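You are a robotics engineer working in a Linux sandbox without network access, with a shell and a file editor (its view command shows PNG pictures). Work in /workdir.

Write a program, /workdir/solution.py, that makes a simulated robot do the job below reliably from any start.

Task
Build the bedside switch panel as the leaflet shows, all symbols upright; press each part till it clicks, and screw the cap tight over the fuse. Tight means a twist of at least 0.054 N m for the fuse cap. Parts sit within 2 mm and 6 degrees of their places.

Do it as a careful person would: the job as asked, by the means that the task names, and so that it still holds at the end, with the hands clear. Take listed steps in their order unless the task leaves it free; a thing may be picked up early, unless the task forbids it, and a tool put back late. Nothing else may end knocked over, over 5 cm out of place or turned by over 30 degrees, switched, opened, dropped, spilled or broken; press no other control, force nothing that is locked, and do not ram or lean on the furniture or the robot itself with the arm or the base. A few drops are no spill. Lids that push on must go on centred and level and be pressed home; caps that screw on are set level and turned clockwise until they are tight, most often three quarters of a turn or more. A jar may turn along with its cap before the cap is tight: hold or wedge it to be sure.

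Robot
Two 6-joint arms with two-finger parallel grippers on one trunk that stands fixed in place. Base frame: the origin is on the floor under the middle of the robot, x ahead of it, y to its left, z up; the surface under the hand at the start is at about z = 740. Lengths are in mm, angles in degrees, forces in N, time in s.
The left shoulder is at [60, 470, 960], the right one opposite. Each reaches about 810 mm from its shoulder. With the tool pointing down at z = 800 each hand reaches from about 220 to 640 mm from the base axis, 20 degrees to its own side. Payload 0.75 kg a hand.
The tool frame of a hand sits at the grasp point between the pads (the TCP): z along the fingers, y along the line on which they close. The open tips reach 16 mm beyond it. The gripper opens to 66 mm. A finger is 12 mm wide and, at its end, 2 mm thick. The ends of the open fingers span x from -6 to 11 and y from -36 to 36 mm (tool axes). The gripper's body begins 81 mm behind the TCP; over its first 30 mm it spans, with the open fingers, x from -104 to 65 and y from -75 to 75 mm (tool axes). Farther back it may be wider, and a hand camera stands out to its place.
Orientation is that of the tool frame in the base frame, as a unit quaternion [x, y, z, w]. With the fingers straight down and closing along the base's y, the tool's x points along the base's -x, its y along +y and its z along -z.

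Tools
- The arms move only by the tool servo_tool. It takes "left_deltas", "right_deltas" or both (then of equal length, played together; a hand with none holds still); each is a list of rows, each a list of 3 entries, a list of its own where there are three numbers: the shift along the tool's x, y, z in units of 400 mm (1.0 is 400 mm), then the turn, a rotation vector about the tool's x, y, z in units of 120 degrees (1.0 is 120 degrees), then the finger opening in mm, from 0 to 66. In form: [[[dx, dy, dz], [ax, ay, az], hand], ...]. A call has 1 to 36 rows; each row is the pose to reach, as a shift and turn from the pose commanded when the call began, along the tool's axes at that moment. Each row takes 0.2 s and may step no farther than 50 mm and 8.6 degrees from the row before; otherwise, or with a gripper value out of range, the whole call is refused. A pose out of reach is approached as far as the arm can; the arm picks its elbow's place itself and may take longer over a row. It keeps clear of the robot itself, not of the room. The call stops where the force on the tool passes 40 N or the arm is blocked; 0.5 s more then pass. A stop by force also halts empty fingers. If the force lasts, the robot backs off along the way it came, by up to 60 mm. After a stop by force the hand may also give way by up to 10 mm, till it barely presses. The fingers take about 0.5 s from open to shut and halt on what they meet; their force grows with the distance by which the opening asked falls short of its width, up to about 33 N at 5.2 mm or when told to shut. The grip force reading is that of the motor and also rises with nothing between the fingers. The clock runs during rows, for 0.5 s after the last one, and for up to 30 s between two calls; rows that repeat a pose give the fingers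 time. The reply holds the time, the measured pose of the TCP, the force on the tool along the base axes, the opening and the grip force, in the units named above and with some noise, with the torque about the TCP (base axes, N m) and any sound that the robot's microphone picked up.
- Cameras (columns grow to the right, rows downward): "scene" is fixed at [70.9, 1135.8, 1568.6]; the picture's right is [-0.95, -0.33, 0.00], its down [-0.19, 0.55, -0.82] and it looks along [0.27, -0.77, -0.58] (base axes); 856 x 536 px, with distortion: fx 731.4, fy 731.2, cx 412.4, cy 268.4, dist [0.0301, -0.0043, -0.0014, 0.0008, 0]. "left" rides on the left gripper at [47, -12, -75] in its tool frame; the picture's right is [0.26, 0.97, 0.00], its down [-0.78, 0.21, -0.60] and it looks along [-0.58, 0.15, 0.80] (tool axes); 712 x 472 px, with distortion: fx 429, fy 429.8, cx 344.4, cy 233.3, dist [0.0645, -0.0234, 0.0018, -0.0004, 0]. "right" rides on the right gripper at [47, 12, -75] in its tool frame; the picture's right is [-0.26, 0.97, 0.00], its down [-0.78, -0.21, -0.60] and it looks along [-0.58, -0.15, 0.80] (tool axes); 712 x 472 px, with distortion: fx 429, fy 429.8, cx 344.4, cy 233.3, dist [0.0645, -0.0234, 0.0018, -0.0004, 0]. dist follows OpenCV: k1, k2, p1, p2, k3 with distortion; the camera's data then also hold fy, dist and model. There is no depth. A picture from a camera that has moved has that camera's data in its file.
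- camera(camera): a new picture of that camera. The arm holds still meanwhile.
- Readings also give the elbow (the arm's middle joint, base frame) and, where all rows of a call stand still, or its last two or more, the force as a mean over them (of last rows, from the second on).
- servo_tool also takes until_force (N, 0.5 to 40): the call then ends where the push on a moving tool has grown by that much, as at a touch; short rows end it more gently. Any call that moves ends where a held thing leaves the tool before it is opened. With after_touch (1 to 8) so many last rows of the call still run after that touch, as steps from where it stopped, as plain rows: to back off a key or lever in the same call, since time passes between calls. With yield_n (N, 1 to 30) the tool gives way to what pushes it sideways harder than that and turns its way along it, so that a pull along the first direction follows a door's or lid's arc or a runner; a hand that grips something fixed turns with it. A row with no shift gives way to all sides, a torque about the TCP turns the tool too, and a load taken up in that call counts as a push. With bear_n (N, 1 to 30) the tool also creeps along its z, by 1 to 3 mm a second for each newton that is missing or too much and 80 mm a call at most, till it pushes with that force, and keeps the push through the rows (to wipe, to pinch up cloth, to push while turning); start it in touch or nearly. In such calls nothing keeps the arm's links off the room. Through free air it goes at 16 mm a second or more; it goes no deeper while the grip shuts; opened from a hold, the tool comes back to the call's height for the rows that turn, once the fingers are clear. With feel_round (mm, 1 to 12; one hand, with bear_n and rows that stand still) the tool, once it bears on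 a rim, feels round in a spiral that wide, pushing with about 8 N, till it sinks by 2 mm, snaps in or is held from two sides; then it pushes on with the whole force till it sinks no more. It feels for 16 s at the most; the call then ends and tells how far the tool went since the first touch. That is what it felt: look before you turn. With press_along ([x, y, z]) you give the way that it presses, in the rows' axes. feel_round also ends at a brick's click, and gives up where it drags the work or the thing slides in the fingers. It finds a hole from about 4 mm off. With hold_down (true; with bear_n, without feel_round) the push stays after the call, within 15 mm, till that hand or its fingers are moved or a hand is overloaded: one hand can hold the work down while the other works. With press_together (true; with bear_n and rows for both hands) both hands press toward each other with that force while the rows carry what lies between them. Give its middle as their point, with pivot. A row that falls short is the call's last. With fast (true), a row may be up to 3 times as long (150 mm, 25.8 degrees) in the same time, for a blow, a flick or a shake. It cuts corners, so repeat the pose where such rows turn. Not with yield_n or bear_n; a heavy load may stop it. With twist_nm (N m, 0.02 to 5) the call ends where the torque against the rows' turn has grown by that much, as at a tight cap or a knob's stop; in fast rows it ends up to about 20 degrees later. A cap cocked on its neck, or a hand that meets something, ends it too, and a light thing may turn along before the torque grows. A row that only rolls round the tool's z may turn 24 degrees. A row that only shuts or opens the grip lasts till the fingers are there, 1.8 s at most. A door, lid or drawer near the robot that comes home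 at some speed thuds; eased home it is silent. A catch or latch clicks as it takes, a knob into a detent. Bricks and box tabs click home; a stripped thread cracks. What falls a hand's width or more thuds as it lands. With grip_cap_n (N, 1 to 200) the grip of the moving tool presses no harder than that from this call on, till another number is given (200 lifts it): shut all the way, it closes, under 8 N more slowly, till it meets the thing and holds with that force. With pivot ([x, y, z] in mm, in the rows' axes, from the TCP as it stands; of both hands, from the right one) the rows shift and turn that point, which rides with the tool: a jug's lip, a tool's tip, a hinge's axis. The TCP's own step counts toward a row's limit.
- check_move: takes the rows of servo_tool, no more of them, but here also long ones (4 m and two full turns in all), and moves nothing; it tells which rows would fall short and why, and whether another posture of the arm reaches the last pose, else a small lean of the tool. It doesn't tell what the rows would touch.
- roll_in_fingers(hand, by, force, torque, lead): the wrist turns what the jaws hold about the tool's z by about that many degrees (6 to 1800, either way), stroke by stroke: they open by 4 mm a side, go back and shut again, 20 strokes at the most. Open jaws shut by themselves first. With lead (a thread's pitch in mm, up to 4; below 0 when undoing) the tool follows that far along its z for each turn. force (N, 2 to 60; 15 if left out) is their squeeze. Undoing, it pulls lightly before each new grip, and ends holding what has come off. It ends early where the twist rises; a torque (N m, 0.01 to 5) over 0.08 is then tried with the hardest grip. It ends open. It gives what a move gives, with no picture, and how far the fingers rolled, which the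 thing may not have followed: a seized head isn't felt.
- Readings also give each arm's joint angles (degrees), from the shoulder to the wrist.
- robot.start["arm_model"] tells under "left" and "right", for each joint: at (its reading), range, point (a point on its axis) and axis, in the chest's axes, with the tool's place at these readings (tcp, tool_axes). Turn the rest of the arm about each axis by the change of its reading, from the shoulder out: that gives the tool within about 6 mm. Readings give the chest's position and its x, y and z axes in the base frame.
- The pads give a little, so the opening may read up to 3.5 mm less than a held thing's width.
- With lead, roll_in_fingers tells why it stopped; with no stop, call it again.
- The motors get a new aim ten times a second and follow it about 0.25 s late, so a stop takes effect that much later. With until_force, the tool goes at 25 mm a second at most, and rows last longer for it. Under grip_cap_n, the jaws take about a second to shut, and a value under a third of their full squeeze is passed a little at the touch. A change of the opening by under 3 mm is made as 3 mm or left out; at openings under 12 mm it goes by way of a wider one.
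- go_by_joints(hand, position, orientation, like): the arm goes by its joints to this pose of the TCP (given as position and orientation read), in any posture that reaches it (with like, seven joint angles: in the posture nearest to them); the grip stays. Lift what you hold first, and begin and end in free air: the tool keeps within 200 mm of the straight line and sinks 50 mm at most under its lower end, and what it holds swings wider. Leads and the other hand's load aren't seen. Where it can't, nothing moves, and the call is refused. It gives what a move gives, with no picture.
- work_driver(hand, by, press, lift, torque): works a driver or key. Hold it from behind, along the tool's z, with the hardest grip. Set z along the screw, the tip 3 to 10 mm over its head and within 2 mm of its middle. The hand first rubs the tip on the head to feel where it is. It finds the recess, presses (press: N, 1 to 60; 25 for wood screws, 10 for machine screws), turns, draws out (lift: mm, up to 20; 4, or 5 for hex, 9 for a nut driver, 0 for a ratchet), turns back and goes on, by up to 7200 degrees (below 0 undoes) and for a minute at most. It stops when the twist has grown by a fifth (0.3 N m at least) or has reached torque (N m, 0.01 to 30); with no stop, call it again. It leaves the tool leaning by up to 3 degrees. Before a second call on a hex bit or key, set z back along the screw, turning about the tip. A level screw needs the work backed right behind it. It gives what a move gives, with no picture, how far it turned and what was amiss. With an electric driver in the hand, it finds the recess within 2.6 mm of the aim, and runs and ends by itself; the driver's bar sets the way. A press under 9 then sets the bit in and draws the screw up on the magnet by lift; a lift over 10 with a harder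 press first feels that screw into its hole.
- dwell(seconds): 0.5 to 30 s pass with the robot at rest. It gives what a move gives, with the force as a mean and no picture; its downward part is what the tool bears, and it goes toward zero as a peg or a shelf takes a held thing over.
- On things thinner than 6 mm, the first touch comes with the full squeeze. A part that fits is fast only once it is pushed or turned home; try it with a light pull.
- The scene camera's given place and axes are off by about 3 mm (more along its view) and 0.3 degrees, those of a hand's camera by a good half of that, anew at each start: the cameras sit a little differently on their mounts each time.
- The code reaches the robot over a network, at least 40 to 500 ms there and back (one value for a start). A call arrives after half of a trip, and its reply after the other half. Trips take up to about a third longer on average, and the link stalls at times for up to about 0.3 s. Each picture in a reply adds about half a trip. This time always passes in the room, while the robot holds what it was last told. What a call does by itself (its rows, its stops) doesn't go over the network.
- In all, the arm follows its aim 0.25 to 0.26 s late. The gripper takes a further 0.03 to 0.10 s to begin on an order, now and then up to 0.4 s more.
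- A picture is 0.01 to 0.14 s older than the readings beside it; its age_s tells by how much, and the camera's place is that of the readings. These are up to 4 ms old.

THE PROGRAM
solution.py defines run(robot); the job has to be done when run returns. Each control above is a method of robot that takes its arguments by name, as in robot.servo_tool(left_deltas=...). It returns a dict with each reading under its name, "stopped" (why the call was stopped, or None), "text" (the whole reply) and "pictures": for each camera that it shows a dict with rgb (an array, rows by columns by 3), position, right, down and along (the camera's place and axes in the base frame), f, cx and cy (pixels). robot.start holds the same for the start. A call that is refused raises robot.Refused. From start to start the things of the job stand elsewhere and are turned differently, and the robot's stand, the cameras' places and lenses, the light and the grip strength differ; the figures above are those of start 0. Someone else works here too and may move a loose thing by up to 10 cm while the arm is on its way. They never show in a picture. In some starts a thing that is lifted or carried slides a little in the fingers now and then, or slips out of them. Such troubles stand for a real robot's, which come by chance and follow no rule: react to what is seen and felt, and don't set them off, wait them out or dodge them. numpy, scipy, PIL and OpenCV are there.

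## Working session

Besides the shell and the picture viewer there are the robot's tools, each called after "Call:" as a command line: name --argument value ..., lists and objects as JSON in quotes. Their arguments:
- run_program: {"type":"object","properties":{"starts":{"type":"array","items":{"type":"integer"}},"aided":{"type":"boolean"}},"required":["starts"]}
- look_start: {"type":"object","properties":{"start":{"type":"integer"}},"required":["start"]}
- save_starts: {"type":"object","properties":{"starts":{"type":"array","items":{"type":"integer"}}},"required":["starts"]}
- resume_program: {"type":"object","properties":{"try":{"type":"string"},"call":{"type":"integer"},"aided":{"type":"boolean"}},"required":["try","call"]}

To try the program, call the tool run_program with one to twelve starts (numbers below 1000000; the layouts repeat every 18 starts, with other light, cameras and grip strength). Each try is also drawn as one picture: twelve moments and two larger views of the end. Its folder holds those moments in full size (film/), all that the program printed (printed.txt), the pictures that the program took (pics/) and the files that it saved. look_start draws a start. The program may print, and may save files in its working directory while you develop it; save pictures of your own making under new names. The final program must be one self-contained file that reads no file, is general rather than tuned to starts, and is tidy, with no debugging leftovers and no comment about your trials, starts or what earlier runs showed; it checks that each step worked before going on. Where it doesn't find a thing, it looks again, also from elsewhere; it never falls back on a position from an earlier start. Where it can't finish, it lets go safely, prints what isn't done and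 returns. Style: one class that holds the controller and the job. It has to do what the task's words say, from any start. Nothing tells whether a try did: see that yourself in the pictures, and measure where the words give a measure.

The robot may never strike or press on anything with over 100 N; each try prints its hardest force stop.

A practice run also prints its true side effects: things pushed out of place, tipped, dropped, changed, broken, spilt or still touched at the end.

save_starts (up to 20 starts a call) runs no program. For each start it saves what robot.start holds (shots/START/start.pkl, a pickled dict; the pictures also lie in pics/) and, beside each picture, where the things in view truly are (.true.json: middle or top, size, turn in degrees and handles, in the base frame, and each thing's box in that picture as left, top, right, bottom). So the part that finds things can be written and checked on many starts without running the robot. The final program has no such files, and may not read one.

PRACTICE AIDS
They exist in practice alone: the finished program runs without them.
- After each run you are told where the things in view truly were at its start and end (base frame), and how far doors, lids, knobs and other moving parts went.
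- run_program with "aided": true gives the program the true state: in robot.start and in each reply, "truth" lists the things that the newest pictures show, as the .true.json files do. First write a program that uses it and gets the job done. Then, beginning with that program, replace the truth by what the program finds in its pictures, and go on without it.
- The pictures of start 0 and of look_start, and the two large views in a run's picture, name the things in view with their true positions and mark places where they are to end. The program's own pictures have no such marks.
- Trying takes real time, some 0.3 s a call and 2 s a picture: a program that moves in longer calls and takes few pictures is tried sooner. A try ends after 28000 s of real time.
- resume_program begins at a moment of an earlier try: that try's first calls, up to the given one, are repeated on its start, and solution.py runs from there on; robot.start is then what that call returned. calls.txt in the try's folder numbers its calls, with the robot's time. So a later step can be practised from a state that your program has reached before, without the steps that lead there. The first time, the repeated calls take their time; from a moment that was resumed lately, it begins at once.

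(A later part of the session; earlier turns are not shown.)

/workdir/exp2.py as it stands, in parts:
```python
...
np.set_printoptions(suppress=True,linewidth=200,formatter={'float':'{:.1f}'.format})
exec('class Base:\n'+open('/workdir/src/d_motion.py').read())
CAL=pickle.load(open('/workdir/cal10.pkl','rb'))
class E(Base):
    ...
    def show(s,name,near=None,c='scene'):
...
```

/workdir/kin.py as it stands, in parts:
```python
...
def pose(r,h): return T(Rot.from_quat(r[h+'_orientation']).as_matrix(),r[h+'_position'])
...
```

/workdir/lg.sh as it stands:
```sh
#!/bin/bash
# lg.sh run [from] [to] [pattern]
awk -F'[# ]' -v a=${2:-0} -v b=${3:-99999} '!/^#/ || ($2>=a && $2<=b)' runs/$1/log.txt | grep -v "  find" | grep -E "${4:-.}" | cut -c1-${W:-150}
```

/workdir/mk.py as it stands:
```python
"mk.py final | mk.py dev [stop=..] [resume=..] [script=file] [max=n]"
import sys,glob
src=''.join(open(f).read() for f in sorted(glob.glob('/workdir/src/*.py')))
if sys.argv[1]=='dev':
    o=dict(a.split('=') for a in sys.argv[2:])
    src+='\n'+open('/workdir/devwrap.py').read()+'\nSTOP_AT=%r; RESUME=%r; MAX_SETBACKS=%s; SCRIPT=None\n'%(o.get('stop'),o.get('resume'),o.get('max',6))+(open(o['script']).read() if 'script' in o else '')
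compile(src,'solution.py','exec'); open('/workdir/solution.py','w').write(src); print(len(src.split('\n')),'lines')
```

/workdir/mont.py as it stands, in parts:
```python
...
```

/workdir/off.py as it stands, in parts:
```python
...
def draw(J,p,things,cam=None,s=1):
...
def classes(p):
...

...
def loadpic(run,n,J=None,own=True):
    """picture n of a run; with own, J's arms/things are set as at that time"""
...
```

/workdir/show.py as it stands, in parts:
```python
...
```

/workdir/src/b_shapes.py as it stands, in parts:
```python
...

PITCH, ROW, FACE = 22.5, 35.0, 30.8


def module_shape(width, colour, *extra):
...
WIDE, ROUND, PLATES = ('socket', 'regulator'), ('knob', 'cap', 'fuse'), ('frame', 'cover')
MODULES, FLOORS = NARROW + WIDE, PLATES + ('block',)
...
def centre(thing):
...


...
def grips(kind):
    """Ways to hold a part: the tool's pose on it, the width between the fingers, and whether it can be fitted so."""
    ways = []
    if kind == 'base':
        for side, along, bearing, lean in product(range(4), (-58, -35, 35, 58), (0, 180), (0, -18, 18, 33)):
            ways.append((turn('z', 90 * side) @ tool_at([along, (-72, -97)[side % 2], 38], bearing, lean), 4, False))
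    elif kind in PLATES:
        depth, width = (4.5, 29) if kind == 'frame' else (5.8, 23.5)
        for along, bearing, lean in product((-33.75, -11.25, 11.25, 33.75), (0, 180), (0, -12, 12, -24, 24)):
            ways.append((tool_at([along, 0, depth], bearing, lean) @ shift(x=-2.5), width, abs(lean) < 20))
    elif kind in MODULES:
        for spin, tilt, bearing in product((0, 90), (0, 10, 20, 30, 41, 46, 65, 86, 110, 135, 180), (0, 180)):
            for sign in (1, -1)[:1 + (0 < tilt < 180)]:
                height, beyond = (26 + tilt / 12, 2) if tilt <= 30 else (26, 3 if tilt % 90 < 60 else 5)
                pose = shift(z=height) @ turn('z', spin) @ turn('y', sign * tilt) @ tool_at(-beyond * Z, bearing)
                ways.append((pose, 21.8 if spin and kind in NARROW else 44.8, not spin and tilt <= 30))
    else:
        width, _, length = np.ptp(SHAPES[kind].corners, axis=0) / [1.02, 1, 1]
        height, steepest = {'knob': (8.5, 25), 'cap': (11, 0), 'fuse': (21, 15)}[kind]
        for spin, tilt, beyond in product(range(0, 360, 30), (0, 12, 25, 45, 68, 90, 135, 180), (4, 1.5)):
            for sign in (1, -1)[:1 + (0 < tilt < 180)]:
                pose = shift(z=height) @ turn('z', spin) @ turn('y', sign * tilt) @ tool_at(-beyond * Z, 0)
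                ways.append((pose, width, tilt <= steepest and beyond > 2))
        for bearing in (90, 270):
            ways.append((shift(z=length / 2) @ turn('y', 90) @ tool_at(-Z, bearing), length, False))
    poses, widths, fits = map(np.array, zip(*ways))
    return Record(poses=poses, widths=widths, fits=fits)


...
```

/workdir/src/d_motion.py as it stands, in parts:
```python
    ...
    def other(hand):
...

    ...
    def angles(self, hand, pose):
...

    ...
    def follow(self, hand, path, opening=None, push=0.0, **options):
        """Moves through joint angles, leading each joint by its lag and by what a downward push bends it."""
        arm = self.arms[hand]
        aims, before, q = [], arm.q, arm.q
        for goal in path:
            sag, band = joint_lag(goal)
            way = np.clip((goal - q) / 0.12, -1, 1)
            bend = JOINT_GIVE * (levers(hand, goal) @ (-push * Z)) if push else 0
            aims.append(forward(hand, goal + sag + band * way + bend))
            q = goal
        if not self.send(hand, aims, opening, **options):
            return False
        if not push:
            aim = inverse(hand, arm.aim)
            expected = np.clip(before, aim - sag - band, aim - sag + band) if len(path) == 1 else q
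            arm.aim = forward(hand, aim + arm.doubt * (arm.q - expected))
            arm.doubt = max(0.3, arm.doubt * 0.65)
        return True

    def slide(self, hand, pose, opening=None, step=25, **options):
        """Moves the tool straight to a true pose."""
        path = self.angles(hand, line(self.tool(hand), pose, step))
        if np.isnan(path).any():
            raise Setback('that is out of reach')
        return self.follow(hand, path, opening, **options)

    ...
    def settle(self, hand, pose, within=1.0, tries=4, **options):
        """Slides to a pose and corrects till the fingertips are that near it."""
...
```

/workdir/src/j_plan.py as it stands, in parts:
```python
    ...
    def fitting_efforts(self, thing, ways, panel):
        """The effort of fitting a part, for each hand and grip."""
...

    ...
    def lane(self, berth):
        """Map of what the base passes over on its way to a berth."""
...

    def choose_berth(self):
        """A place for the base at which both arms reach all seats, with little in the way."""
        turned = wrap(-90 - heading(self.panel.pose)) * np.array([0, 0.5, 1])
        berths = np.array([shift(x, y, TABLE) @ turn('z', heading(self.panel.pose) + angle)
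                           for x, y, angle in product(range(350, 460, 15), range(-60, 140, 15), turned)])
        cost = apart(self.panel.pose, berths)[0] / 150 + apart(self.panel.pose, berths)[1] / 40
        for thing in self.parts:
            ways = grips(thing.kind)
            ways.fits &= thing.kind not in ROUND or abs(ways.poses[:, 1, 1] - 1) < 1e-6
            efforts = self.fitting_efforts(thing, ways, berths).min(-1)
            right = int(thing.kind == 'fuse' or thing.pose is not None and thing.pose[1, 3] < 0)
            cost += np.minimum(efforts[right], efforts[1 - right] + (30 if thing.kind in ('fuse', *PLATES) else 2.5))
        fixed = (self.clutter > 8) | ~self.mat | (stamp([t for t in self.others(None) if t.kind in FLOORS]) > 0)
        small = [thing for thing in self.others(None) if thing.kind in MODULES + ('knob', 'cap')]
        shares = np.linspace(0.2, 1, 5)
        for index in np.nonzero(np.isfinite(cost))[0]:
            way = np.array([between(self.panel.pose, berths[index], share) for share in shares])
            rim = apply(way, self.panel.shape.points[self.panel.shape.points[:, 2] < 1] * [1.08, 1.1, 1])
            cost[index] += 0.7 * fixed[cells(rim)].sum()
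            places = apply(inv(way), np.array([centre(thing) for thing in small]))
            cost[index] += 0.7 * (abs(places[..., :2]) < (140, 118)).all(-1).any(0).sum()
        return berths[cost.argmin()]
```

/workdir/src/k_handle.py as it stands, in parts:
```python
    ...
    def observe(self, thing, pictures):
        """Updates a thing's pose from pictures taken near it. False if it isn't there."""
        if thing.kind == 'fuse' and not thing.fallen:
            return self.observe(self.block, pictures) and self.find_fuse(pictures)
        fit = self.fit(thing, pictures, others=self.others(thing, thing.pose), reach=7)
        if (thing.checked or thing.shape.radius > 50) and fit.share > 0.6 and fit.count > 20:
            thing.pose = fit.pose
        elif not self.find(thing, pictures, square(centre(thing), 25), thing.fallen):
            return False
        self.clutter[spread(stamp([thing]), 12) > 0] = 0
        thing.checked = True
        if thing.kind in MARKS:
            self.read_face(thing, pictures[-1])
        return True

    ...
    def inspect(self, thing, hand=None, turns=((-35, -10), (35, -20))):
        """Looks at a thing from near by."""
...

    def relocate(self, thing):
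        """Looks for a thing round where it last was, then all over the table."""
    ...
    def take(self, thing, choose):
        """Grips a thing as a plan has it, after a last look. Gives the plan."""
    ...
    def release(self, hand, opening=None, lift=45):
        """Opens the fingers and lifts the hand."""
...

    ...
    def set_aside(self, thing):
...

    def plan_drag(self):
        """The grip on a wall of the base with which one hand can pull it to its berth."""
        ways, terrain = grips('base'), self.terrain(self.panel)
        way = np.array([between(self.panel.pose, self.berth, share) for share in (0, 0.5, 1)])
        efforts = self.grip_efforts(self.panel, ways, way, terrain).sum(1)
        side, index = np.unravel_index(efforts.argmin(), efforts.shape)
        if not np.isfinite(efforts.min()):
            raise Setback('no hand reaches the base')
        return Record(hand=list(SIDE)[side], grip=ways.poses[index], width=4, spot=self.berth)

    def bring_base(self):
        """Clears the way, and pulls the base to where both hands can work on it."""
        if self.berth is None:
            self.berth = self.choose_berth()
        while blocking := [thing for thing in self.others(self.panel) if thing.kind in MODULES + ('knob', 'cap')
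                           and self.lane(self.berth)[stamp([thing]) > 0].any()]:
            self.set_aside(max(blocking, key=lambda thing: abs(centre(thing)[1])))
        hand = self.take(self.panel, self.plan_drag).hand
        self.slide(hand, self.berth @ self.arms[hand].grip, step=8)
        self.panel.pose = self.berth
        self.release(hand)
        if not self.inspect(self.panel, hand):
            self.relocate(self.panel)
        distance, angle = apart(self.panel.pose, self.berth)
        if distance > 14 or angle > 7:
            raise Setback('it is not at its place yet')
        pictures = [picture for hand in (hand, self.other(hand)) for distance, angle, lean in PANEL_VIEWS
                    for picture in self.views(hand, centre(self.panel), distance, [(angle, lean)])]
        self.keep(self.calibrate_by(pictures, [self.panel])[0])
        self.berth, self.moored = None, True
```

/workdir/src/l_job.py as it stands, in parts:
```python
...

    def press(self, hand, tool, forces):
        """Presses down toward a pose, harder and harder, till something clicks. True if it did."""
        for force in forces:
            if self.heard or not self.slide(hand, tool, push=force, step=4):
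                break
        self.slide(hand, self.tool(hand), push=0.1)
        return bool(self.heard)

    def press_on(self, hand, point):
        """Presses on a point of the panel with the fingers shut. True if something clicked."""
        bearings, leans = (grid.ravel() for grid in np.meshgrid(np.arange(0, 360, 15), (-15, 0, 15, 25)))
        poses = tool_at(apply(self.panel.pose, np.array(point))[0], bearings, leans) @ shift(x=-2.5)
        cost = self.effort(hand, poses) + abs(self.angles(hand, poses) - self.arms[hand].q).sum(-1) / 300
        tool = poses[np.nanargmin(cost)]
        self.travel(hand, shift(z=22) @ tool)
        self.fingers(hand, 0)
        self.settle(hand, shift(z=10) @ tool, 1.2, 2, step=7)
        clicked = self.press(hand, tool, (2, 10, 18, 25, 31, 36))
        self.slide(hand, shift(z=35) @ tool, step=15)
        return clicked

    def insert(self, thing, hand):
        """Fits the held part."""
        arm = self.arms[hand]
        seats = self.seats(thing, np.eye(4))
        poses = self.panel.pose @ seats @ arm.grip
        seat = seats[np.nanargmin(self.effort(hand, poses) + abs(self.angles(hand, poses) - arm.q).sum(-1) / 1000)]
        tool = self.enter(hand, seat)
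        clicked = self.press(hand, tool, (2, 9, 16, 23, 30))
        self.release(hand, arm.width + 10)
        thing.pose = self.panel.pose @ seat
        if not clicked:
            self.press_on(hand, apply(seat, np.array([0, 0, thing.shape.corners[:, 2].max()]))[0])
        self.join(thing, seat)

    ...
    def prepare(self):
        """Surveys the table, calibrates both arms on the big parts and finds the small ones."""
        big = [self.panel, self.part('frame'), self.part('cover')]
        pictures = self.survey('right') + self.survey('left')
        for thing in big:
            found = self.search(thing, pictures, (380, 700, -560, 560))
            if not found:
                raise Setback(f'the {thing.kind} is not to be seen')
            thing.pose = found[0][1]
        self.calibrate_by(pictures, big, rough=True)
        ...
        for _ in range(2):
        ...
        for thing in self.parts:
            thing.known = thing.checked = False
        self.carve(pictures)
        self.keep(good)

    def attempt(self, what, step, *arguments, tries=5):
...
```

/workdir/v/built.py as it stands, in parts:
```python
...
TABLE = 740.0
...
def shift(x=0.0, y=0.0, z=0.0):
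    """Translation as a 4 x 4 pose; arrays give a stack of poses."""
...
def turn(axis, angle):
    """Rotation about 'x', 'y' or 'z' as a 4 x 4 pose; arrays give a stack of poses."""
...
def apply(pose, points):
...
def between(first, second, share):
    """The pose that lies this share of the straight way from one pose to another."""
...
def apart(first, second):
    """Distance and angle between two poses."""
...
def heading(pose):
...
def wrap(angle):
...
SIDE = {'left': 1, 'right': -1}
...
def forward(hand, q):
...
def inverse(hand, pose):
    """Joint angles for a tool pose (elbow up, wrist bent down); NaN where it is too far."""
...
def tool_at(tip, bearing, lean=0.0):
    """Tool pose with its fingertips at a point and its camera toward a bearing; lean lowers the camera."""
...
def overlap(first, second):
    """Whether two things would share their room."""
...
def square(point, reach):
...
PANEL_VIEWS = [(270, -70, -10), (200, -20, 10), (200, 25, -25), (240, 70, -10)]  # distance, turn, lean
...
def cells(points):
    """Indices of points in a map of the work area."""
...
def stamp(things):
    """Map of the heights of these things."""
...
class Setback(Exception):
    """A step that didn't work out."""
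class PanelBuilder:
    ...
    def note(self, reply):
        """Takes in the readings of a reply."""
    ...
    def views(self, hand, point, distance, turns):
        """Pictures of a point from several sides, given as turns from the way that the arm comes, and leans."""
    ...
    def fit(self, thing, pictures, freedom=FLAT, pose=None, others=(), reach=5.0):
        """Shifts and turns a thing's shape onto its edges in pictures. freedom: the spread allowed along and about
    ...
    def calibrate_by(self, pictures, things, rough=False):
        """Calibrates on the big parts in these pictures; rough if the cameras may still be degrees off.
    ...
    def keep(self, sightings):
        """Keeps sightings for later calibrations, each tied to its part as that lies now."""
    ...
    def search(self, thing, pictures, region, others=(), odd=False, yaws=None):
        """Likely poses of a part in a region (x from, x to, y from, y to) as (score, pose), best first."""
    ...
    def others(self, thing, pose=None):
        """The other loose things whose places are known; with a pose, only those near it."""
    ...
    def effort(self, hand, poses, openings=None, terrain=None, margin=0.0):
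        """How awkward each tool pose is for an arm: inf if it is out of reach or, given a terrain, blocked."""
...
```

View /workdir/v/m.png

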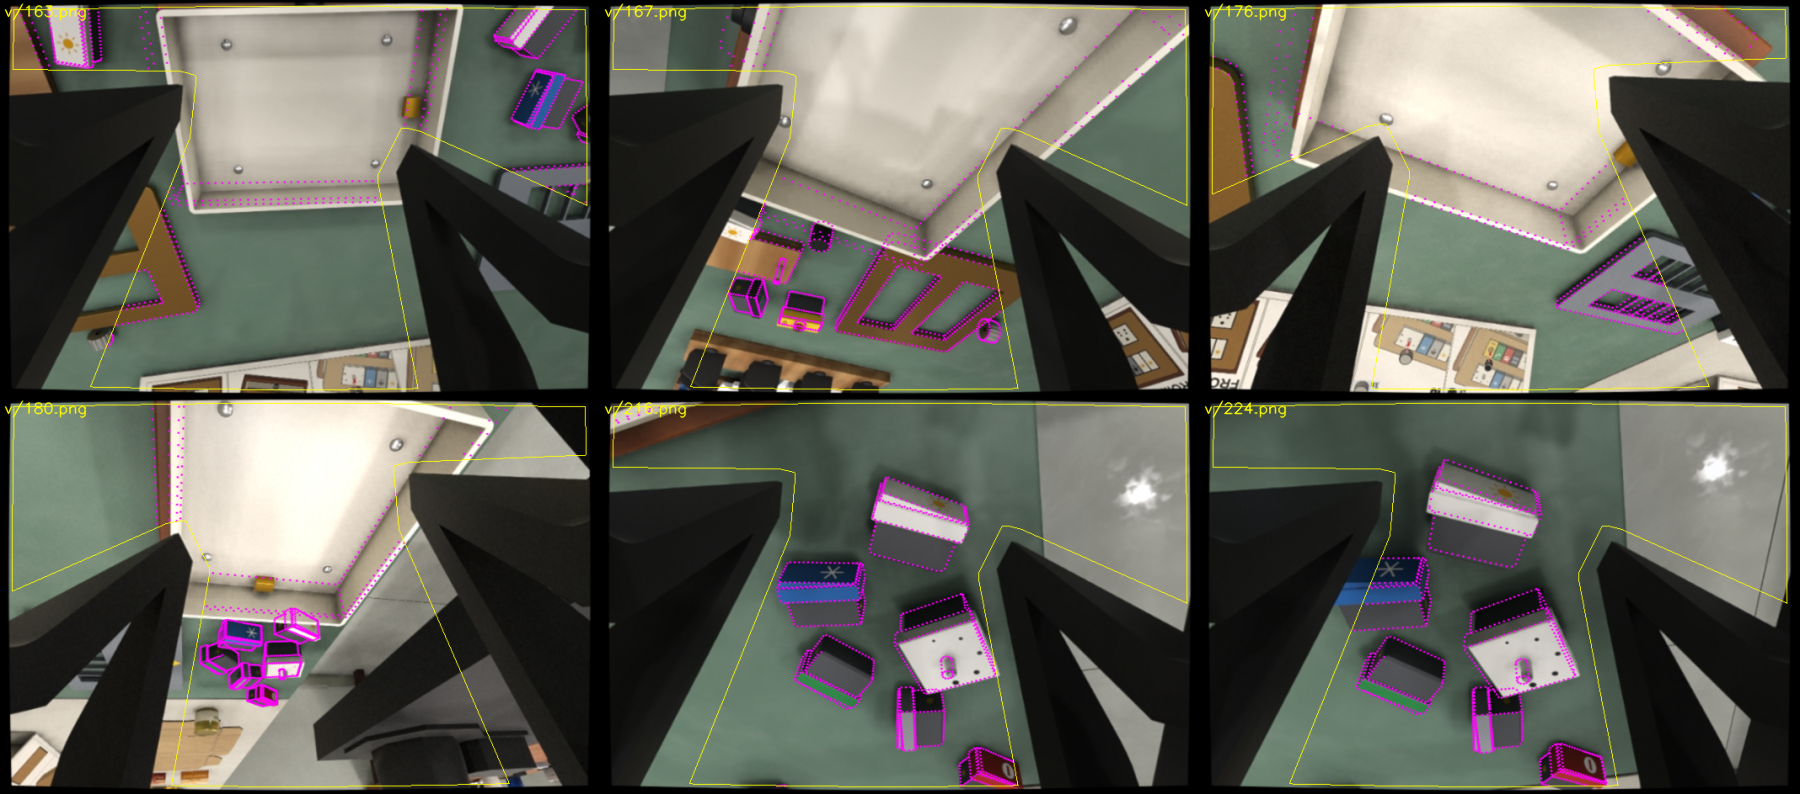

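```bash
cd /workdir && cat > s1.py <<'E'
def SCRIPT(J):
    J.note(J.robot.start); print(J.robot.start['stopped'], J.robot.start['text'][:700])
E
python3 mk.py dev script=s1.py resume=016_start10/ck_214.pkl
```

```text
1505 lines
```

Call:
resume_program --try "016_start10" --call 212

```text
start 10: the program ran to its end; ended at 376 s after 0 calls; force stops 0; side effects: sp frame is still touched; picture: runs/017_start10/film.png
truly, at the start (base frame, mm): switch panel base middle [526.0, 156.0, 766.0], turned -92.0 degrees; fuse middle [352.0, -134.0, 756.0], turned -86.0 degrees; grid frame middle [496.0, 383.0, 745.0], turned -88.0 degrees; light switch middle [380.0, 134.0, 751.0], turned 153.0 degrees; light switch middle [370.0, -22.0, 757.0], turned -76.0 degrees; lamp switch middle [332.0, 425.0, 751.0], turned 168.0 degrees; cooling switch middle [351.0, 211.0, 751.0], turned 138.0 degrees; fan regulator middle [359.0, 42.0, 761.0], turned 173.0 degrees; socket module middle [507.0, 531.0, 755.0], turned -2.0 degrees; charger module middle [339.0, -216.0, 751.0], turned -159.0 degrees; privacy switch middle [290.0, 509.0, 751.0], turned 48.0 degrees; housekeeping switch middle [286.0, 72.0, 751.0], turned 96.0 degrees; fuse holder middle [278.0, -53.0, 751.0], turned 166.0 degrees; fuse cap middle [369.0, -71.0, 749.0], turned 9.0 degrees; cover plate middle [515.0, -134.0, 745.0], turned -82.0 degrees; regulator knob middle [608.0, -135.0, 751.0], turned 82.0 degrees
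truly, at the end (base frame, mm): switch panel base middle [356.0, 98.0, 766.0], turned -90.0 degrees; grid frame middle [356.0, 83.0, 792.0], turned -90.0 degrees; light switch middle [298.0, 277.0, 751.0], turned 60.0 degrees; light switch middle [295.0, -67.0, 758.0], turned -100.0 degrees; lamp switch middle [332.0, 425.0, 751.0], turned 168.0 degrees; cooling switch middle [359.0, 304.0, 751.0], turned 79.0 degrees; fan regulator middle [296.0, 352.0, 761.0], turned 99.0 degrees; socket module middle [507.0, 531.0, 755.0], turned -2.0 degrees; privacy switch middle [290.0, 509.0, 751.0], turned 48.0 degrees; housekeeping switch middle [375.0, 366.0, 751.0], turned -141.0 degrees; fuse holder middle [398.0, -204.0, 758.0], turned -81.0 degrees; fuse cap middle [369.0, -71.0, 749.0], turned 9.0 degrees; cover plate middle [515.0, -134.0, 745.0], turned -82.0 degrees; regulator knob middle [608.0, -135.0, 751.0], turned 82.0 degrees; vane middle [327.0, -432.0, 778.0], turned -90.0 degrees; fuse block middle [308.0, -137.0, 745.0], turned -86.0 degrees
None time_s: 376.3
left_position: [354.6, 73.3, 816.1]
left_orientation: [0.713, 0.701, 0.005, 0.024]
left_contact_force: [2.7, -2.1, 8.0]
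left_wrist_torque: [0.13, 0.14, -0.01]
left_gripper_width: 0.0
left_grip_force: 0.1
left_joint angles: [53.8, 36.3, 0.0, 83.9, -1.2, 57.2, -36.6]
left_elbow: [193.0, 287.9, 1166.0]
right_position: [318.9, -520.0, 994.3]
right_orientation: [0.027, 0.999, -0.012, -0.034]
right_contact_force: [0.7, 0.3, 0.0]
right_wrist_torque: [-0.01, 0.1, 0.02]
right_gripper_width: 65.9
right_grip_force: 0.1
right_joint angles: [-9.5, -14.0, 0.0, 117.9, -2.0, 79.8, -6.0]
right_elbow: [44.9, -467.9, 1265.1]
left joints allow a turn about the tool's z of: [130.0, -210.0]
chest po
```

```bash
cd /workdir && ls runs | tail -4 && cat > s1.py <<'E'
def SCRIPT(J):
    J.note(J.robot.start); print(repr(J.robot.start['text'][640:])); print([k for k in J.robot.start if not k.startswith(('left','right'))])
E
python3 mk.py dev script=s1.py resume=016_start10/ck_214.pkl
```

```text
015_start10
016_start0
016_start10
017_start10
1505 lines
```

Call:
resume_program --try "016_start10" --call 212

```text
start 10: the program ran to its end; ended at 376 s after 0 calls; force stops 0; side effects: sp frame is still touched; picture: runs/018_start10/film.png
truly, at the start (base frame, mm): switch panel base middle [526.0, 156.0, 766.0], turned -92.0 degrees; fuse middle [352.0, -134.0, 756.0], turned -86.0 degrees; grid frame middle [496.0, 383.0, 745.0], turned -88.0 degrees; light switch middle [380.0, 134.0, 751.0], turned 153.0 degrees; light switch middle [370.0, -22.0, 757.0], turned -76.0 degrees; lamp switch middle [332.0, 425.0, 751.0], turned 168.0 degrees; cooling switch middle [351.0, 211.0, 751.0], turned 138.0 degrees; fan regulator middle [359.0, 42.0, 761.0], turned 173.0 degrees; socket module middle [507.0, 531.0, 755.0], turned -2.0 degrees; charger module middle [339.0, -216.0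, 751.0], turned -159.0 degrees; privacy switch middle [290.0, 509.0, 751.0], turned 48.0 degrees; housekeeping switch middle [286.0, 72.0, 751.0], turned 96.0 degrees; fuse holder middle [278.0, -53.0, 751.0], turned 166.0 degrees; fuse cap middle [369.0, -71.0, 749.0], turned 9.0 degrees; cover plate middle [515.0, -134.0, 745.0], turned -82.0 degrees; regulator knob middle [608.0, -135.0, 751.0], turned 82.0 degrees
truly, at the end (base frame, mm): switch panel base middle [356.0, 98.0, 766.0], turned -90.0 degrees; grid frame middle [356.0, 83.0, 792.0], turned -90.0 degrees; light switch middle [298.0, 277.0, 751.0], turned 60.0 degrees; light switch middle [295.0, -67.0, 758.0], turned -100.0 degrees; lamp switch middle [332.0, 425.0, 751.0], turned 168.0 degrees; cooling switch middle [359.0, 304.0, 751.0], turned 79.0 degrees; fan regulator middle [296.0, 352.0, 761.0], turned 99.0 degrees; socket module middle [507.0, 531.0, 755.0], turned -2.0 degrees; privacy switch middle [290.0, 509.0, 751.0], turned 48.0 degrees; housekeeping switch middle [375.0, 366.0, 751.0], turned -141.0 degrees; fuse holder middle [398.0, -204.0, 758.0], turned -81.0 degrees; cover plate middle [515.0, -134.0, 745.0], turned -82.0 degrees; regulator knob middle [608.0, -135.0, 751.0], turned 82.0 degrees; vane middle [327.0, -432.0, 778.0], turned -90.0 degrees; fuse block middle [308.0, -137.0, 745.0], turned -86.0 degrees; vane middle [407.0, -432.0, 778.0], turned -90.0 degrees
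"allow a turn about the tool's z of: [130.0, -210.0]\nchest position: [0.1, 0.0, 960.0]\nchest axes: [[1.0, 0.0, 0.0001], [0.0, 1.0, 0.0], [-0.0001, 0.0, 1.0]]"
['stopped', 'text', 'time_s', 'chest position', 'chest axes', 'pictures', 'arm_model']
```

```bash
cd /workdir
python3 - <<'E'
p='src/d_motion.py'; s=open(p).read()
old=s[s.index("        if not push:\n"):s.index("    def slide(")]
new='''        if push:
            arm.doubt = 1.0
        elif abs(arm.force[2]) < 12:
            aim = inverse(hand, arm.aim)
            gap = arm.q - (np.clip(before, aim - sag - band, aim - sag + band) if len(path) == 1 else q)
            arm.aim = forward(hand, aim + (arm.doubt if abs(gap).max() < 1 else 0.9) * gap)
            arm.doubt = max(0.3, arm.doubt * 0.65)
        return True

'''
s=s.replace(old,new); open(p,'w').write(s)

p='src/b_shapes.py'; s=open(p).read()
s=s.replace("""        for side, along, bearing, lean in product(range(4), (-58, -35, 35, 58), (0, 180), (0, -18, 18, 33)):
            ways.append((turn('z', 90 * side) @ tool_at([along, (-72, -97)[side % 2], 38], bearing, lean), 4, False))
""","""        for side, along, bearing, lean in product(range(4), range(-78, 79, 13), (0, 180), (0, -18, 18, 33)):
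            if abs(along) < (80, 55)[side % 2] and (side or abs(along) > 25):
                tip = [along, (-72, -97)[side % 2], 38]
                ways.append((turn('z', 90 * side) @ tool_at(tip, bearing, lean), 4, False))
""")
open(p,'w').write(s)

p='src/k_handle.py'; s=open(p).read()
s=s.replace("if (thing.checked or thing.shape.radius > 50) and fit.share > 0.6 and fit.count > 20:","if thing.checked and fit.share > 0.7 and fit.count > 20:")
s=s.replace("square(centre(thing), 25), thing.fallen)","square(centre(thing), 20 + thing.shape.radius / 5), thing.fallen)")
s=s[:s.index("    def plan_drag")]+'''    def plan_drag(self):
        """The grip on a wall of the base from which a straight pull, which lets it swing, ends nearest to its berth."""
        ways, terrain = grips('base'), self.terrain(self.panel)
        points = ways.poses[:, :3, 3] * [1, 1, 0]
        way = [np.tile(self.panel.pose, (len(points), 1, 1))]
        pull = (apply(self.berth, points) - apply(self.panel.pose, points)) / 24
        for _ in range(24):
            lever = np.einsum('nij,nj->ni', way[-1][:, :3, :3], points)
            swing = np.degrees(np.cross(lever, pull)[:, 2] / (BASE_SWING ** 2 + norm(lever, axis=1) ** 2))
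            way.append(shift(*pull.T) @ way[-1] @ shift(*points.T) @ turn('z', swing) @ shift(*-points.T))
        way = np.array(way)
        tools = way @ ways.poses
        cost = apart(way[-1], self.berth)[1] / 5 + 0.1 * self.crossings(way[::4], terrain.heights > 0).sum(0)
        cost = cost + [self.effort(hand, tools[::12], 19, terrain).sum(0) for hand in SIDE]
        side, index = np.unravel_index(cost.argmin(), cost.shape)
        if not np.isfinite(cost.min()):
            raise Setback('no hand reaches the base')
        return Record(hand=list(SIDE)[side], grip=ways.poses[index], width=4, spot=way[1:, index])

    def bring_base(self):
        """Clears the way, and pulls the base to where both hands can work on it."""
        if self.berth is None:
            self.berth = self.choose_berth()
        for _ in range(5):
            while blocking := [thing for thing in self.others(self.panel) if thing.kind in MODULES + ('knob', 'cap')
                               and self.lane(self.berth)[stamp([thing]) > 0].any()]:
                self.set_aside(max(blocking, key=lambda thing: abs(centre(thing)[1])))
            plan = self.take(self.panel, self.plan_drag)
            hand, grip = plan.hand, self.arms[plan.hand].grip
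            self.follow(hand, self.angles(hand, plan.spot @ grip))
            self.settle(hand, plan.spot[-1] @ grip, 3, 2)
            self.panel.pose, self.panel.checked = plan.spot[-1], False
            self.release(hand)
            if not self.inspect(self.panel, hand):
                self.relocate(self.panel)
            distance, angle = apart(self.panel.pose, self.berth)
            efforts = self.berth_efforts(np.array([self.panel.pose, self.berth]))
            if distance < 25 and angle < 15 and efforts[0] < efforts[1] + 1.5:
                break
        else:
            raise Setback('it does not come to its place')
        pictures = [picture for hand in (hand, self.other(hand)) for distance, angle, lean in PANEL_VIEWS
                    for picture in self.views(hand, centre(self.panel), distance, [(angle, lean)])]
        good, share = self.calibrate_by(pictures, [self.panel])
        if share < 0.6:
            raise Setback('the pictures of it do not agree')
        self.keep(good)
        self.berth, self.moored = None, True

'''
open(p,'w').write(s)

p='src/j_plan.py'; s=open(p).read()
s=s[:s.index("    def choose_berth")]+'''    def crossings(self, poses, blocked):
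        """How many points round the foot of the base lie on the blocked part of a map, at each pose."""
        foot = self.panel.shape.points[self.panel.shape.points[:, 2] < 1] * [1.08, 1.1, 1]
        return blocked[cells(apply(poses, foot))].sum(-1)

    def berth_efforts(self, berths):
        """The effort of fitting all parts with the base at each of these poses."""
        cost = np.zeros(len(berths))
        for thing in [thing for thing in self.parts if not thing.fitted]:
            ways = grips(thing.kind)
            ways.fits &= thing.kind not in ROUND or abs(ways.poses[:, 1, 1] - 1) < 1e-6
            efforts = self.fitting_efforts(thing, ways, berths).min(-1)
            right = int(thing.kind == 'fuse' or thing.pose is not None and thing.pose[1, 3] < 0)
            cost += np.minimum(efforts[right], efforts[1 - right] + (30 if thing.kind in ('fuse', *PLATES) else 2.5))
        return cost

    def choose_berth(self):
        """A place for the base at which both arms reach all seats, with little in the way."""
        turned = wrap(-90 - heading(self.panel.pose)) * np.array([0, 0.5, 1])
        berths = np.array([shift(x, y, TABLE) @ turn('z', heading(self.panel.pose) + angle)
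                           for x, y, angle in product(range(350, 460, 15), range(-60, 140, 15), turned)])
        distance, angle = apart(self.panel.pose, berths)
        cost = self.berth_efforts(berths) + distance / 150 + angle / 40
        fixed = (self.clutter > 8) | ~self.mat | (stamp([t for t in self.others(None) if t.kind in FLOORS]) > 0)
        small = np.array([centre(thing) for thing in self.others(None) if thing.kind in MODULES + ('knob', 'cap')])
        for index in np.nonzero(np.isfinite(cost))[0]:
            way = np.array([between(self.panel.pose, berths[index], share) for share in np.linspace(0.2, 1, 5)])
            swept = (abs(apply(inv(way), small.reshape(-1, 3))[..., :2]) < (140, 118)).all(-1).any(0)
            cost[index] += 0.7 * (self.crossings(way, fixed).sum() + swept.sum())
        return berths[cost.argmin()]

'''
open(p,'w').write(s)
p='src/b_shapes.py'; s=open(p).read()
s=s.replace("PITCH, ROW, FACE = 22.5, 35.0, 30.8\n","PITCH, ROW, FACE = 22.5, 35.0, 30.8\nBASE_SWING = 120.0  # about how far from its middle the table's friction holds the base\n")
open(p,'w').write(s)

p='src/l_job.py'; s=open(p).read()
s=s.replace("""    def press(self, hand, tool, forces):
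        \"\"\"Presses down toward a pose, harder and harder, till something clicks. True if it did.\"\"\"
        for force in forces:
            if self.heard or not self.slide(hand, tool, push=force, step=4):
                break
""","""    def press(self, hand, tool, limit):
        \"\"\"Presses down toward a pose, harder and harder up to a force, till something clicks. True if it did.\"\"\"
        for push in range(2, 60, 7):
            if self.heard or not self.slide(hand, tool, push=push, step=4):
                break
            if not 0.4 * push - 4 < self.arms[hand].force[2] < limit:
                break
""")
s=s.replace("self.press(hand, tool, (2, 10, 18, 25, 31, 36))","self.press(hand, tool, 40)")
s=s.replace("self.press(hand, tool, (2, 9, 16, 23, 30))","self.press(hand, tool, 29)")
s=s.replace("""        if not clicked:
            self.press_on(hand, apply(seat, np.array([0, 0, thing.shape.corners[:, 2].max()]))[0])
""","""        if not clicked and not self.press_on(hand, apply(seat, np.array([0, 0, thing.shape.corners[:, 2].max()]))[0]):
            raise Setback('it does not click')
""")
s=s.replace("""            thing.known = thing.checked = False
""","""            thing.known = thing.checked = False
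        for thing in big:
            thing.checked = True
""")
open(p,'w').write(s)
E
python3 mk.py dev stop=cover max=1
```

```text
1538 lines
```

Call:
run_program --starts '[0,8,10]' --aided true

```text
start 0: the program ran to its end; ended at 480 s after 226 calls; force stops 0; side effects: none; picture: runs/019_start0/film.png
truly, at the start (base frame, mm): switch panel base middle [566.0, 102.0, 766.0], turned -100.0 degrees; fuse middle [440.0, -208.0, 756.0], turned -90.0 degrees; grid frame middle [620.0, 347.0, 745.0], turned 82.0 degrees; light switch middle [448.0, 296.0, 751.0], turned 116.0 degrees; light switch middle [478.0, -90.0, 751.0], turned -23.0 degrees; lamp switch middle [363.0, 426.0, 751.0], turned -50.0 degrees; cooling switch middle [443.0, 369.0, 751.0], turned -157.0 degrees; fan regulator middle [380.0, -105.0, 761.0], turned -169.0 degrees; socket module middle [401.0, 129.0, 755.0], turned -27.0 degrees; charger module middle [412.0, -307.0, 751.0], turned 31.0 degrees; privacy switch middle [437.0, 455.0, 751.0], turned 90.0 degrees; housekeeping switch middle [373.0, 18.0, 751.0], turned 93.0 degrees; fuse holder middle [321.0, 174.0, 751.0], turned -169.0 degrees; fuse cap middle [300.0, -131.0, 749.0], turned -77.0 degrees; cover plate middle [613.0, -189.0, 745.0], turned 89.0 degrees; regulator knob middle [486.0, -315.0, 747.0], turned 172.0 degrees
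truly, at the end (base frame, mm): switch panel base middle [376.0, 60.0, 766.0], turned -95.0 degrees; grid frame middle [620.0, 347.0, 745.0], turned 82.0 degrees; light switch middle [448.0, 296.0, 751.0], turned 116.0 degrees; light switch middle [495.0, -228.0, 751.0], turned 80.0 degrees; lamp switch middle [363.0, 426.0, 751.0], turned -50.0 degrees; cooling switch middle [443.0, 369.0, 751.0], turned -157.0 degrees; fan regulator middle [495.0, -181.0, 761.0], turned -160.0 degrees; socket module middle [358.0, 326.0, 756.0], turned -140.0 degrees; charger module middle [412.0, -307.0, 751.0], turned 31.0 degrees; privacy switch middle [437.0, 455.0, 751.0], turned 90.0 degrees; housekeeping switch middle [480.0, -124.0, 751.0], turned 0.0 degrees; fuse holder middle [327.0, 251.0, 751.0], turned -140.0 degrees; fuse cap middle [300.0, -131.0, 749.0], turned -77.0 degrees; cover plate middle [613.0, -189.0, 745.0], turned 89.0 degrees; regulator knob middle [486.0, -315.0, 747.0], turned 172.0 degrees; vane middle [377.0, -482.0, 778.0], turned -90.0 degrees
base: it is nowhere to be seen
CRASH e LinAlgError('%d-dimensional array given. Array must be '
            'at least two-dimensional' % a.ndim)
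numpy.linalg.LinAlgError: 0-dimensional array given. Array must be at least two-dimensional

start 8: the program ran to its end; ended at 417 s after 237 calls; force stops 0; side effects: none; picture: runs/019_start8/film.png
truly, at the start (base frame, mm): switch panel base middle [586.0, 119.0, 766.0], turned -14.0 degrees; fuse middle [410.0, -194.0, 756.0], turned -95.0 degrees; grid frame middle [572.0, 361.0, 745.0], turned -166.0 degrees; light switch middle [393.0, 232.0, 751.0], turned -26.0 degrees; light switch middle [320.0, 13.0, 751.0], turned -166.0 degrees; lamp switch middle [387.0, 73.0, 751.0], turned -5.0 degrees; cooling switch middle [346.0, 141.0, 751.0], turned -16.0 degrees; fan regulator middle [371.0, -306.0, 761.0], turned 62.0 degrees; socket module middle [410.0, 385.0, 755.0], turned 114.0 degrees; charger module middle [329.0, -92.0, 751.0], turned 135.0 degrees; privacy switch middle [358.0, 463.0, 751.0], turned -149.0 degrees; housekeeping switch middle [415.0, 140.0, 751.0], turned -158.0 degrees; fuse holder middle [420.0, -29.0, 751.0], turned -9.0 degrees; fuse cap middle [331.0, -186.0, 759.0], turned -119.0 degrees; cover plate middle [586.0, -185.0, 745.0], turned -75.0 degrees; regulator knob middle [578.0, -194.0, 757.0], turned 94.0 degrees
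truly, at the end (base frame, mm): switch panel base middle [412.0, 129.0, 766.0], turned -41.0 degrees; grid frame middle [572.0, 361.0, 745.0], turned -166.0 degrees; light switch middle [364.0, -115.0, 751.0], turned -100.0 degrees; fan regulator middle [371.0, -306.0, 761.0], turned 62.0 degrees; socket module middle [410.0, 385.0, 755.0], turned 114.0 degrees; charger module middle [424.0, -114.0, 756.0], turned 179.0 degrees; privacy switch middle [358.0, 463.0, 751.0], turned -149.0 degrees; housekeeping switch middle [366.0, 320.0, 751.0], turned 99.0 degrees; fuse holder middle [469.0, -220.0, 751.0], turned 98.0 degrees; fuse cap middle [331.0, -186.0, 759.0], turned -119.0 degrees; cover plate middle [586.0, -185.0, 745.0], turned -75.0 degrees; regulator knob middle [578.0, -194.0, 757.0], turned 94.0 degrees; vane middle [457.0, -482.0, 778.0], turned -90.0 degrees; vane middle [537.0, -482.0, 778.0], turned -90.0 degrees; vane middle [457.0, -438.0, 778.0], turned -90.0 degrees; vane middle [537.0, -438.0, 778.0], turned -90.0 degrees
base: it is nowhere to be seen
CRASH e LinAlgError('%d-dimensional array given. Array must be '
            'at least two-dimensional' % a.ndim)
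numpy.linalg.LinAlgError: 0-dimensional array given. Array must be at least two-dimensional

start 10: the program ran to its end; ended at 352 s after 189 calls; force stops 0; side effects: none; picture: runs/019_start10/film.png
truly, at the start (base frame, mm): switch panel base middle [526.0, 156.0, 766.0], turned -92.0 degrees; fuse middle [352.0, -134.0, 756.0], turned -86.0 degrees; grid frame middle [496.0, 383.0, 745.0], turned -88.0 degrees; light switch middle [380.0, 134.0, 751.0], turned 153.0 degrees; light switch middle [370.0, -22.0, 757.0], turned -76.0 degrees; lamp switch middle [332.0, 425.0, 751.0], turned 168.0 degrees; cooling switch middle [351.0, 211.0, 751.0], turned 138.0 degrees; fan regulator middle [359.0, 42.0, 761.0], turned 173.0 degrees; socket module middle [507.0, 531.0, 755.0], turned -2.0 degrees; charger module middle [339.0, -216.0, 751.0], turned -159.0 degrees; privacy switch middle [290.0, 509.0, 751.0], turned 48.0 degrees; housekeeping switch middle [286.0, 72.0, 751.0], turned 96.0 degrees; fuse holder middle [278.0, -53.0, 751.0], turned 166.0 degrees; fuse cap middle [369.0, -71.0, 749.0], turned 9.0 degrees; cover plate middle [515.0, -134.0, 745.0], turned -82.0 degrees; regulator knob middle [608.0, -135.0, 751.0], turned 82.0 degrees
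truly, at the end (base frame, mm): switch panel base middle [350.0, 95.0, 766.0], turned -90.0 degrees; grid frame middle [525.0, 320.0, 745.0], turned -89.0 degrees; light switch middle [297.0, 277.0, 751.0], turned 60.0 degrees; light switch middle [295.0, -67.0, 758.0], turned -99.0 degrees; lamp switch middle [332.0, 425.0, 751.0], turned 168.0 degrees; cooling switch middle [359.0, 305.0, 751.0], turned 79.0 degrees; fan regulator middle [299.0, 352.0, 761.0], turned 100.0 degrees; socket module middle [507.0, 531.0, 755.0], turned -2.0 degrees; charger module middle [339.0, -216.0, 751.0], turned -159.0 degrees; privacy switch middle [290.0, 509.0, 751.0], turned 48.0 degrees; housekeeping switch middle [374.0, 366.0, 751.0], turned -140.0 degrees; fuse holder middle [398.0, -204.0, 758.0], turned -81.0 degrees; cover plate middle [515.0, -134.0, 745.0], turned -82.0 degrees; regulator knob middle [608.0, -135.0, 751.0], turned 82.0 degrees; vane middle [327.0, -432.0, 778.0], turned -90.0 degrees; vane middle [407.0, -432.0, 778.0], turned -90.0 degrees
frame: there is no way to take it
frame: there is no way to take it
stopped
```

```bash
cd /workdir && for s in 0 8 10; do echo == $s; grep -E "berth|base|frame|SETB" runs/019_start$s/log.txt | grep -v calib | cut -c1-150 | tail -9; done; ls runs/019_start0/d | grep png | sed -n '38,48p' | tr '\n' ' '; ls runs/019_start8/d | grep png | sed -n '42,52p' | tr '\n' ' '
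```

```text
== 0
#184   observe base False 0.27/339 [372.9 59.1 0.0] y-95.3 t0.0  moved 0.0 0.0 | true base d=[-3.6 -0.8 0.0] y-95 t0 z740.0
#221   find base True [372.6 59.2 0.0] y-95.3 t0.0
#226   find base False [372.6 59.2 0.0] y-95.3 t0.0
#226   observe base False 0.30/338 [372.6 59.2 0.0] y-95.3 t0.0  moved 0.0 0.0 | true base d=[-3.9 -0.8 0.0] y-95 t0 z740.0
#226 !! SETBACK <run_path>.Setback: it is nowhere to be seen
    ready = ready and (self.moored or self.attempt('base', self.bring_base))
  File "solution.py", line 1275, in bring_base
    and self.lane(self.berth)[stamp([thing]) > 0].any()]:
    way = line(self.panel.pose, berth, 15, 5)
== 8
#156   observe base False 0.71/492 [413.3 133.5 0.0] y-41.2 t0.0  moved 0.0 0.0 | true base d=[1.0 4.2 0.0] y-41 t0 z740.0
#162   find base False None
#199   find base False None
#237   find base False None
#237 !! SETBACK <run_path>.Setback: it is nowhere to be seen
    ready = ready and (self.moored or self.attempt('base', self.bring_base))
  File "solution.py", line 1275, in bring_base
    and self.lane(self.berth)[stamp([thing]) > 0].any()]:
    way = line(self.panel.pose, berth, 15, 5)
== 10
#176   plan frame left lean 0 q [11.0 35.0 100.0 -1.0 42.0 -77.0] -> None 0.0s
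#179   find frame False [491.7 388.8 0.0] y-87.8 t0.0
#179   observe frame False 0.26/398 [491.7 388.8 0.0] y-87.8 t0.0  moved 0.0 0.0 | true frame d=[-27.3 55.8 3.0] y-89 t0 z740.0
#185   find frame True [522.3 326.1 -5.0] y-87.7 t0.0
#189   find frame True [522.2 326.2 -5.0] y-87.4 t0.0
#189   observe frame True 0.49/846 [522.2 326.2 -5.0] y-87.4 t0.0  moved 0.2 0.3 | true frame d=[-2.8 6.2 -2.0] y-89 t0 z740.0
#189 !! SETBACK <run_path>.Setback: there is no way to take it
#189 ==== take frame real 337 sim 351
#189 !! SETBACK <run_path>.Setback: there is no way to take it
0134.png 0136.png 0138.png 0140.png 0142.png 0144.png 0146.png 0148.png 0150.png 0152.png 0154.png 0154.png 0156.png 0158.png 0160.png 0162.png 0164.png 0166.png 0168.png 0170.png 0172.png 0174.png 
```

```bash
cd /workdir && grep -E "base" runs/019_start0/log.txt | head -8 | cut -c1-140; cat > t.py <<'E'
from off import *
for run,ns in (('019_start0',(224,226)),('019_start8',(154,156))):
    J,p=loadpic(run,ns[1]); ps=[loadpic(run,ns[0],J,False)[1],p]
    t=J.panel; print(t.pose[:3,3],heading(t.pose))
    for others in (J.others(t),[]):
        r=J.search(t,ps,square(centre(t),48),others)
        print([(round(s,2),q[:2,3],heading(q)) for s,q in r])
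    for o in J.others(t):
        if overlap(t,o): print('overlap',o.kind,o.pose[:3,3])
    for k,q in enumerate(ps):
        cv2.imwrite(f'v/a{run[-1]}{k}.png',np.hstack([draw(J,q,[t]),classes(q)]))
E
python3 t.py; python3 mont.py v/m.png 2 900 v/a00.png v/a01.png v/a80.png v/a81.png
```

```text
#59 ==== base real 151 sim 113
#118 ==== take base real 266 sim 272
#121   observe base True 0.86/148 [562.2 101.3 -0.0] y-100.2 t0.0  moved 0.1 0.0 | true base d=[-4.3 -0.6 -0.0] y-100 t0 z740.0
#136   find base False [380.2 59.1 0.0] y-95.8 t0.0
#136   observe base False 0.32/337 [380.2 59.1 0.0] y-95.8 t0.0  moved 0.0 0.0 | true base d=[3.7 -0.8 0.0] y-95 t0 z740.0
#142   find base False None
#179   find base True [372.9 59.1 0.0] y-95.3 t0.0
#184   find base False [372.9 59.1 0.0] y-95.3 t0.0
[372.64  59.16 740.  ] -95.27352098737187
[(np.float32(0.52), array([360.64,  67.16]), np.float64(-96.0))]
[(np.float32(0.52), array([356.62,  59.09]), np.float64(-104.0))]
[413.28 133.55 740.  ] -41.240254970372476
[]
[(np.float32(0.45), array([373.45, 121.22]), np.float64(-84.00000000000003))]
overlap light [412.28 229.42 749.45]
```

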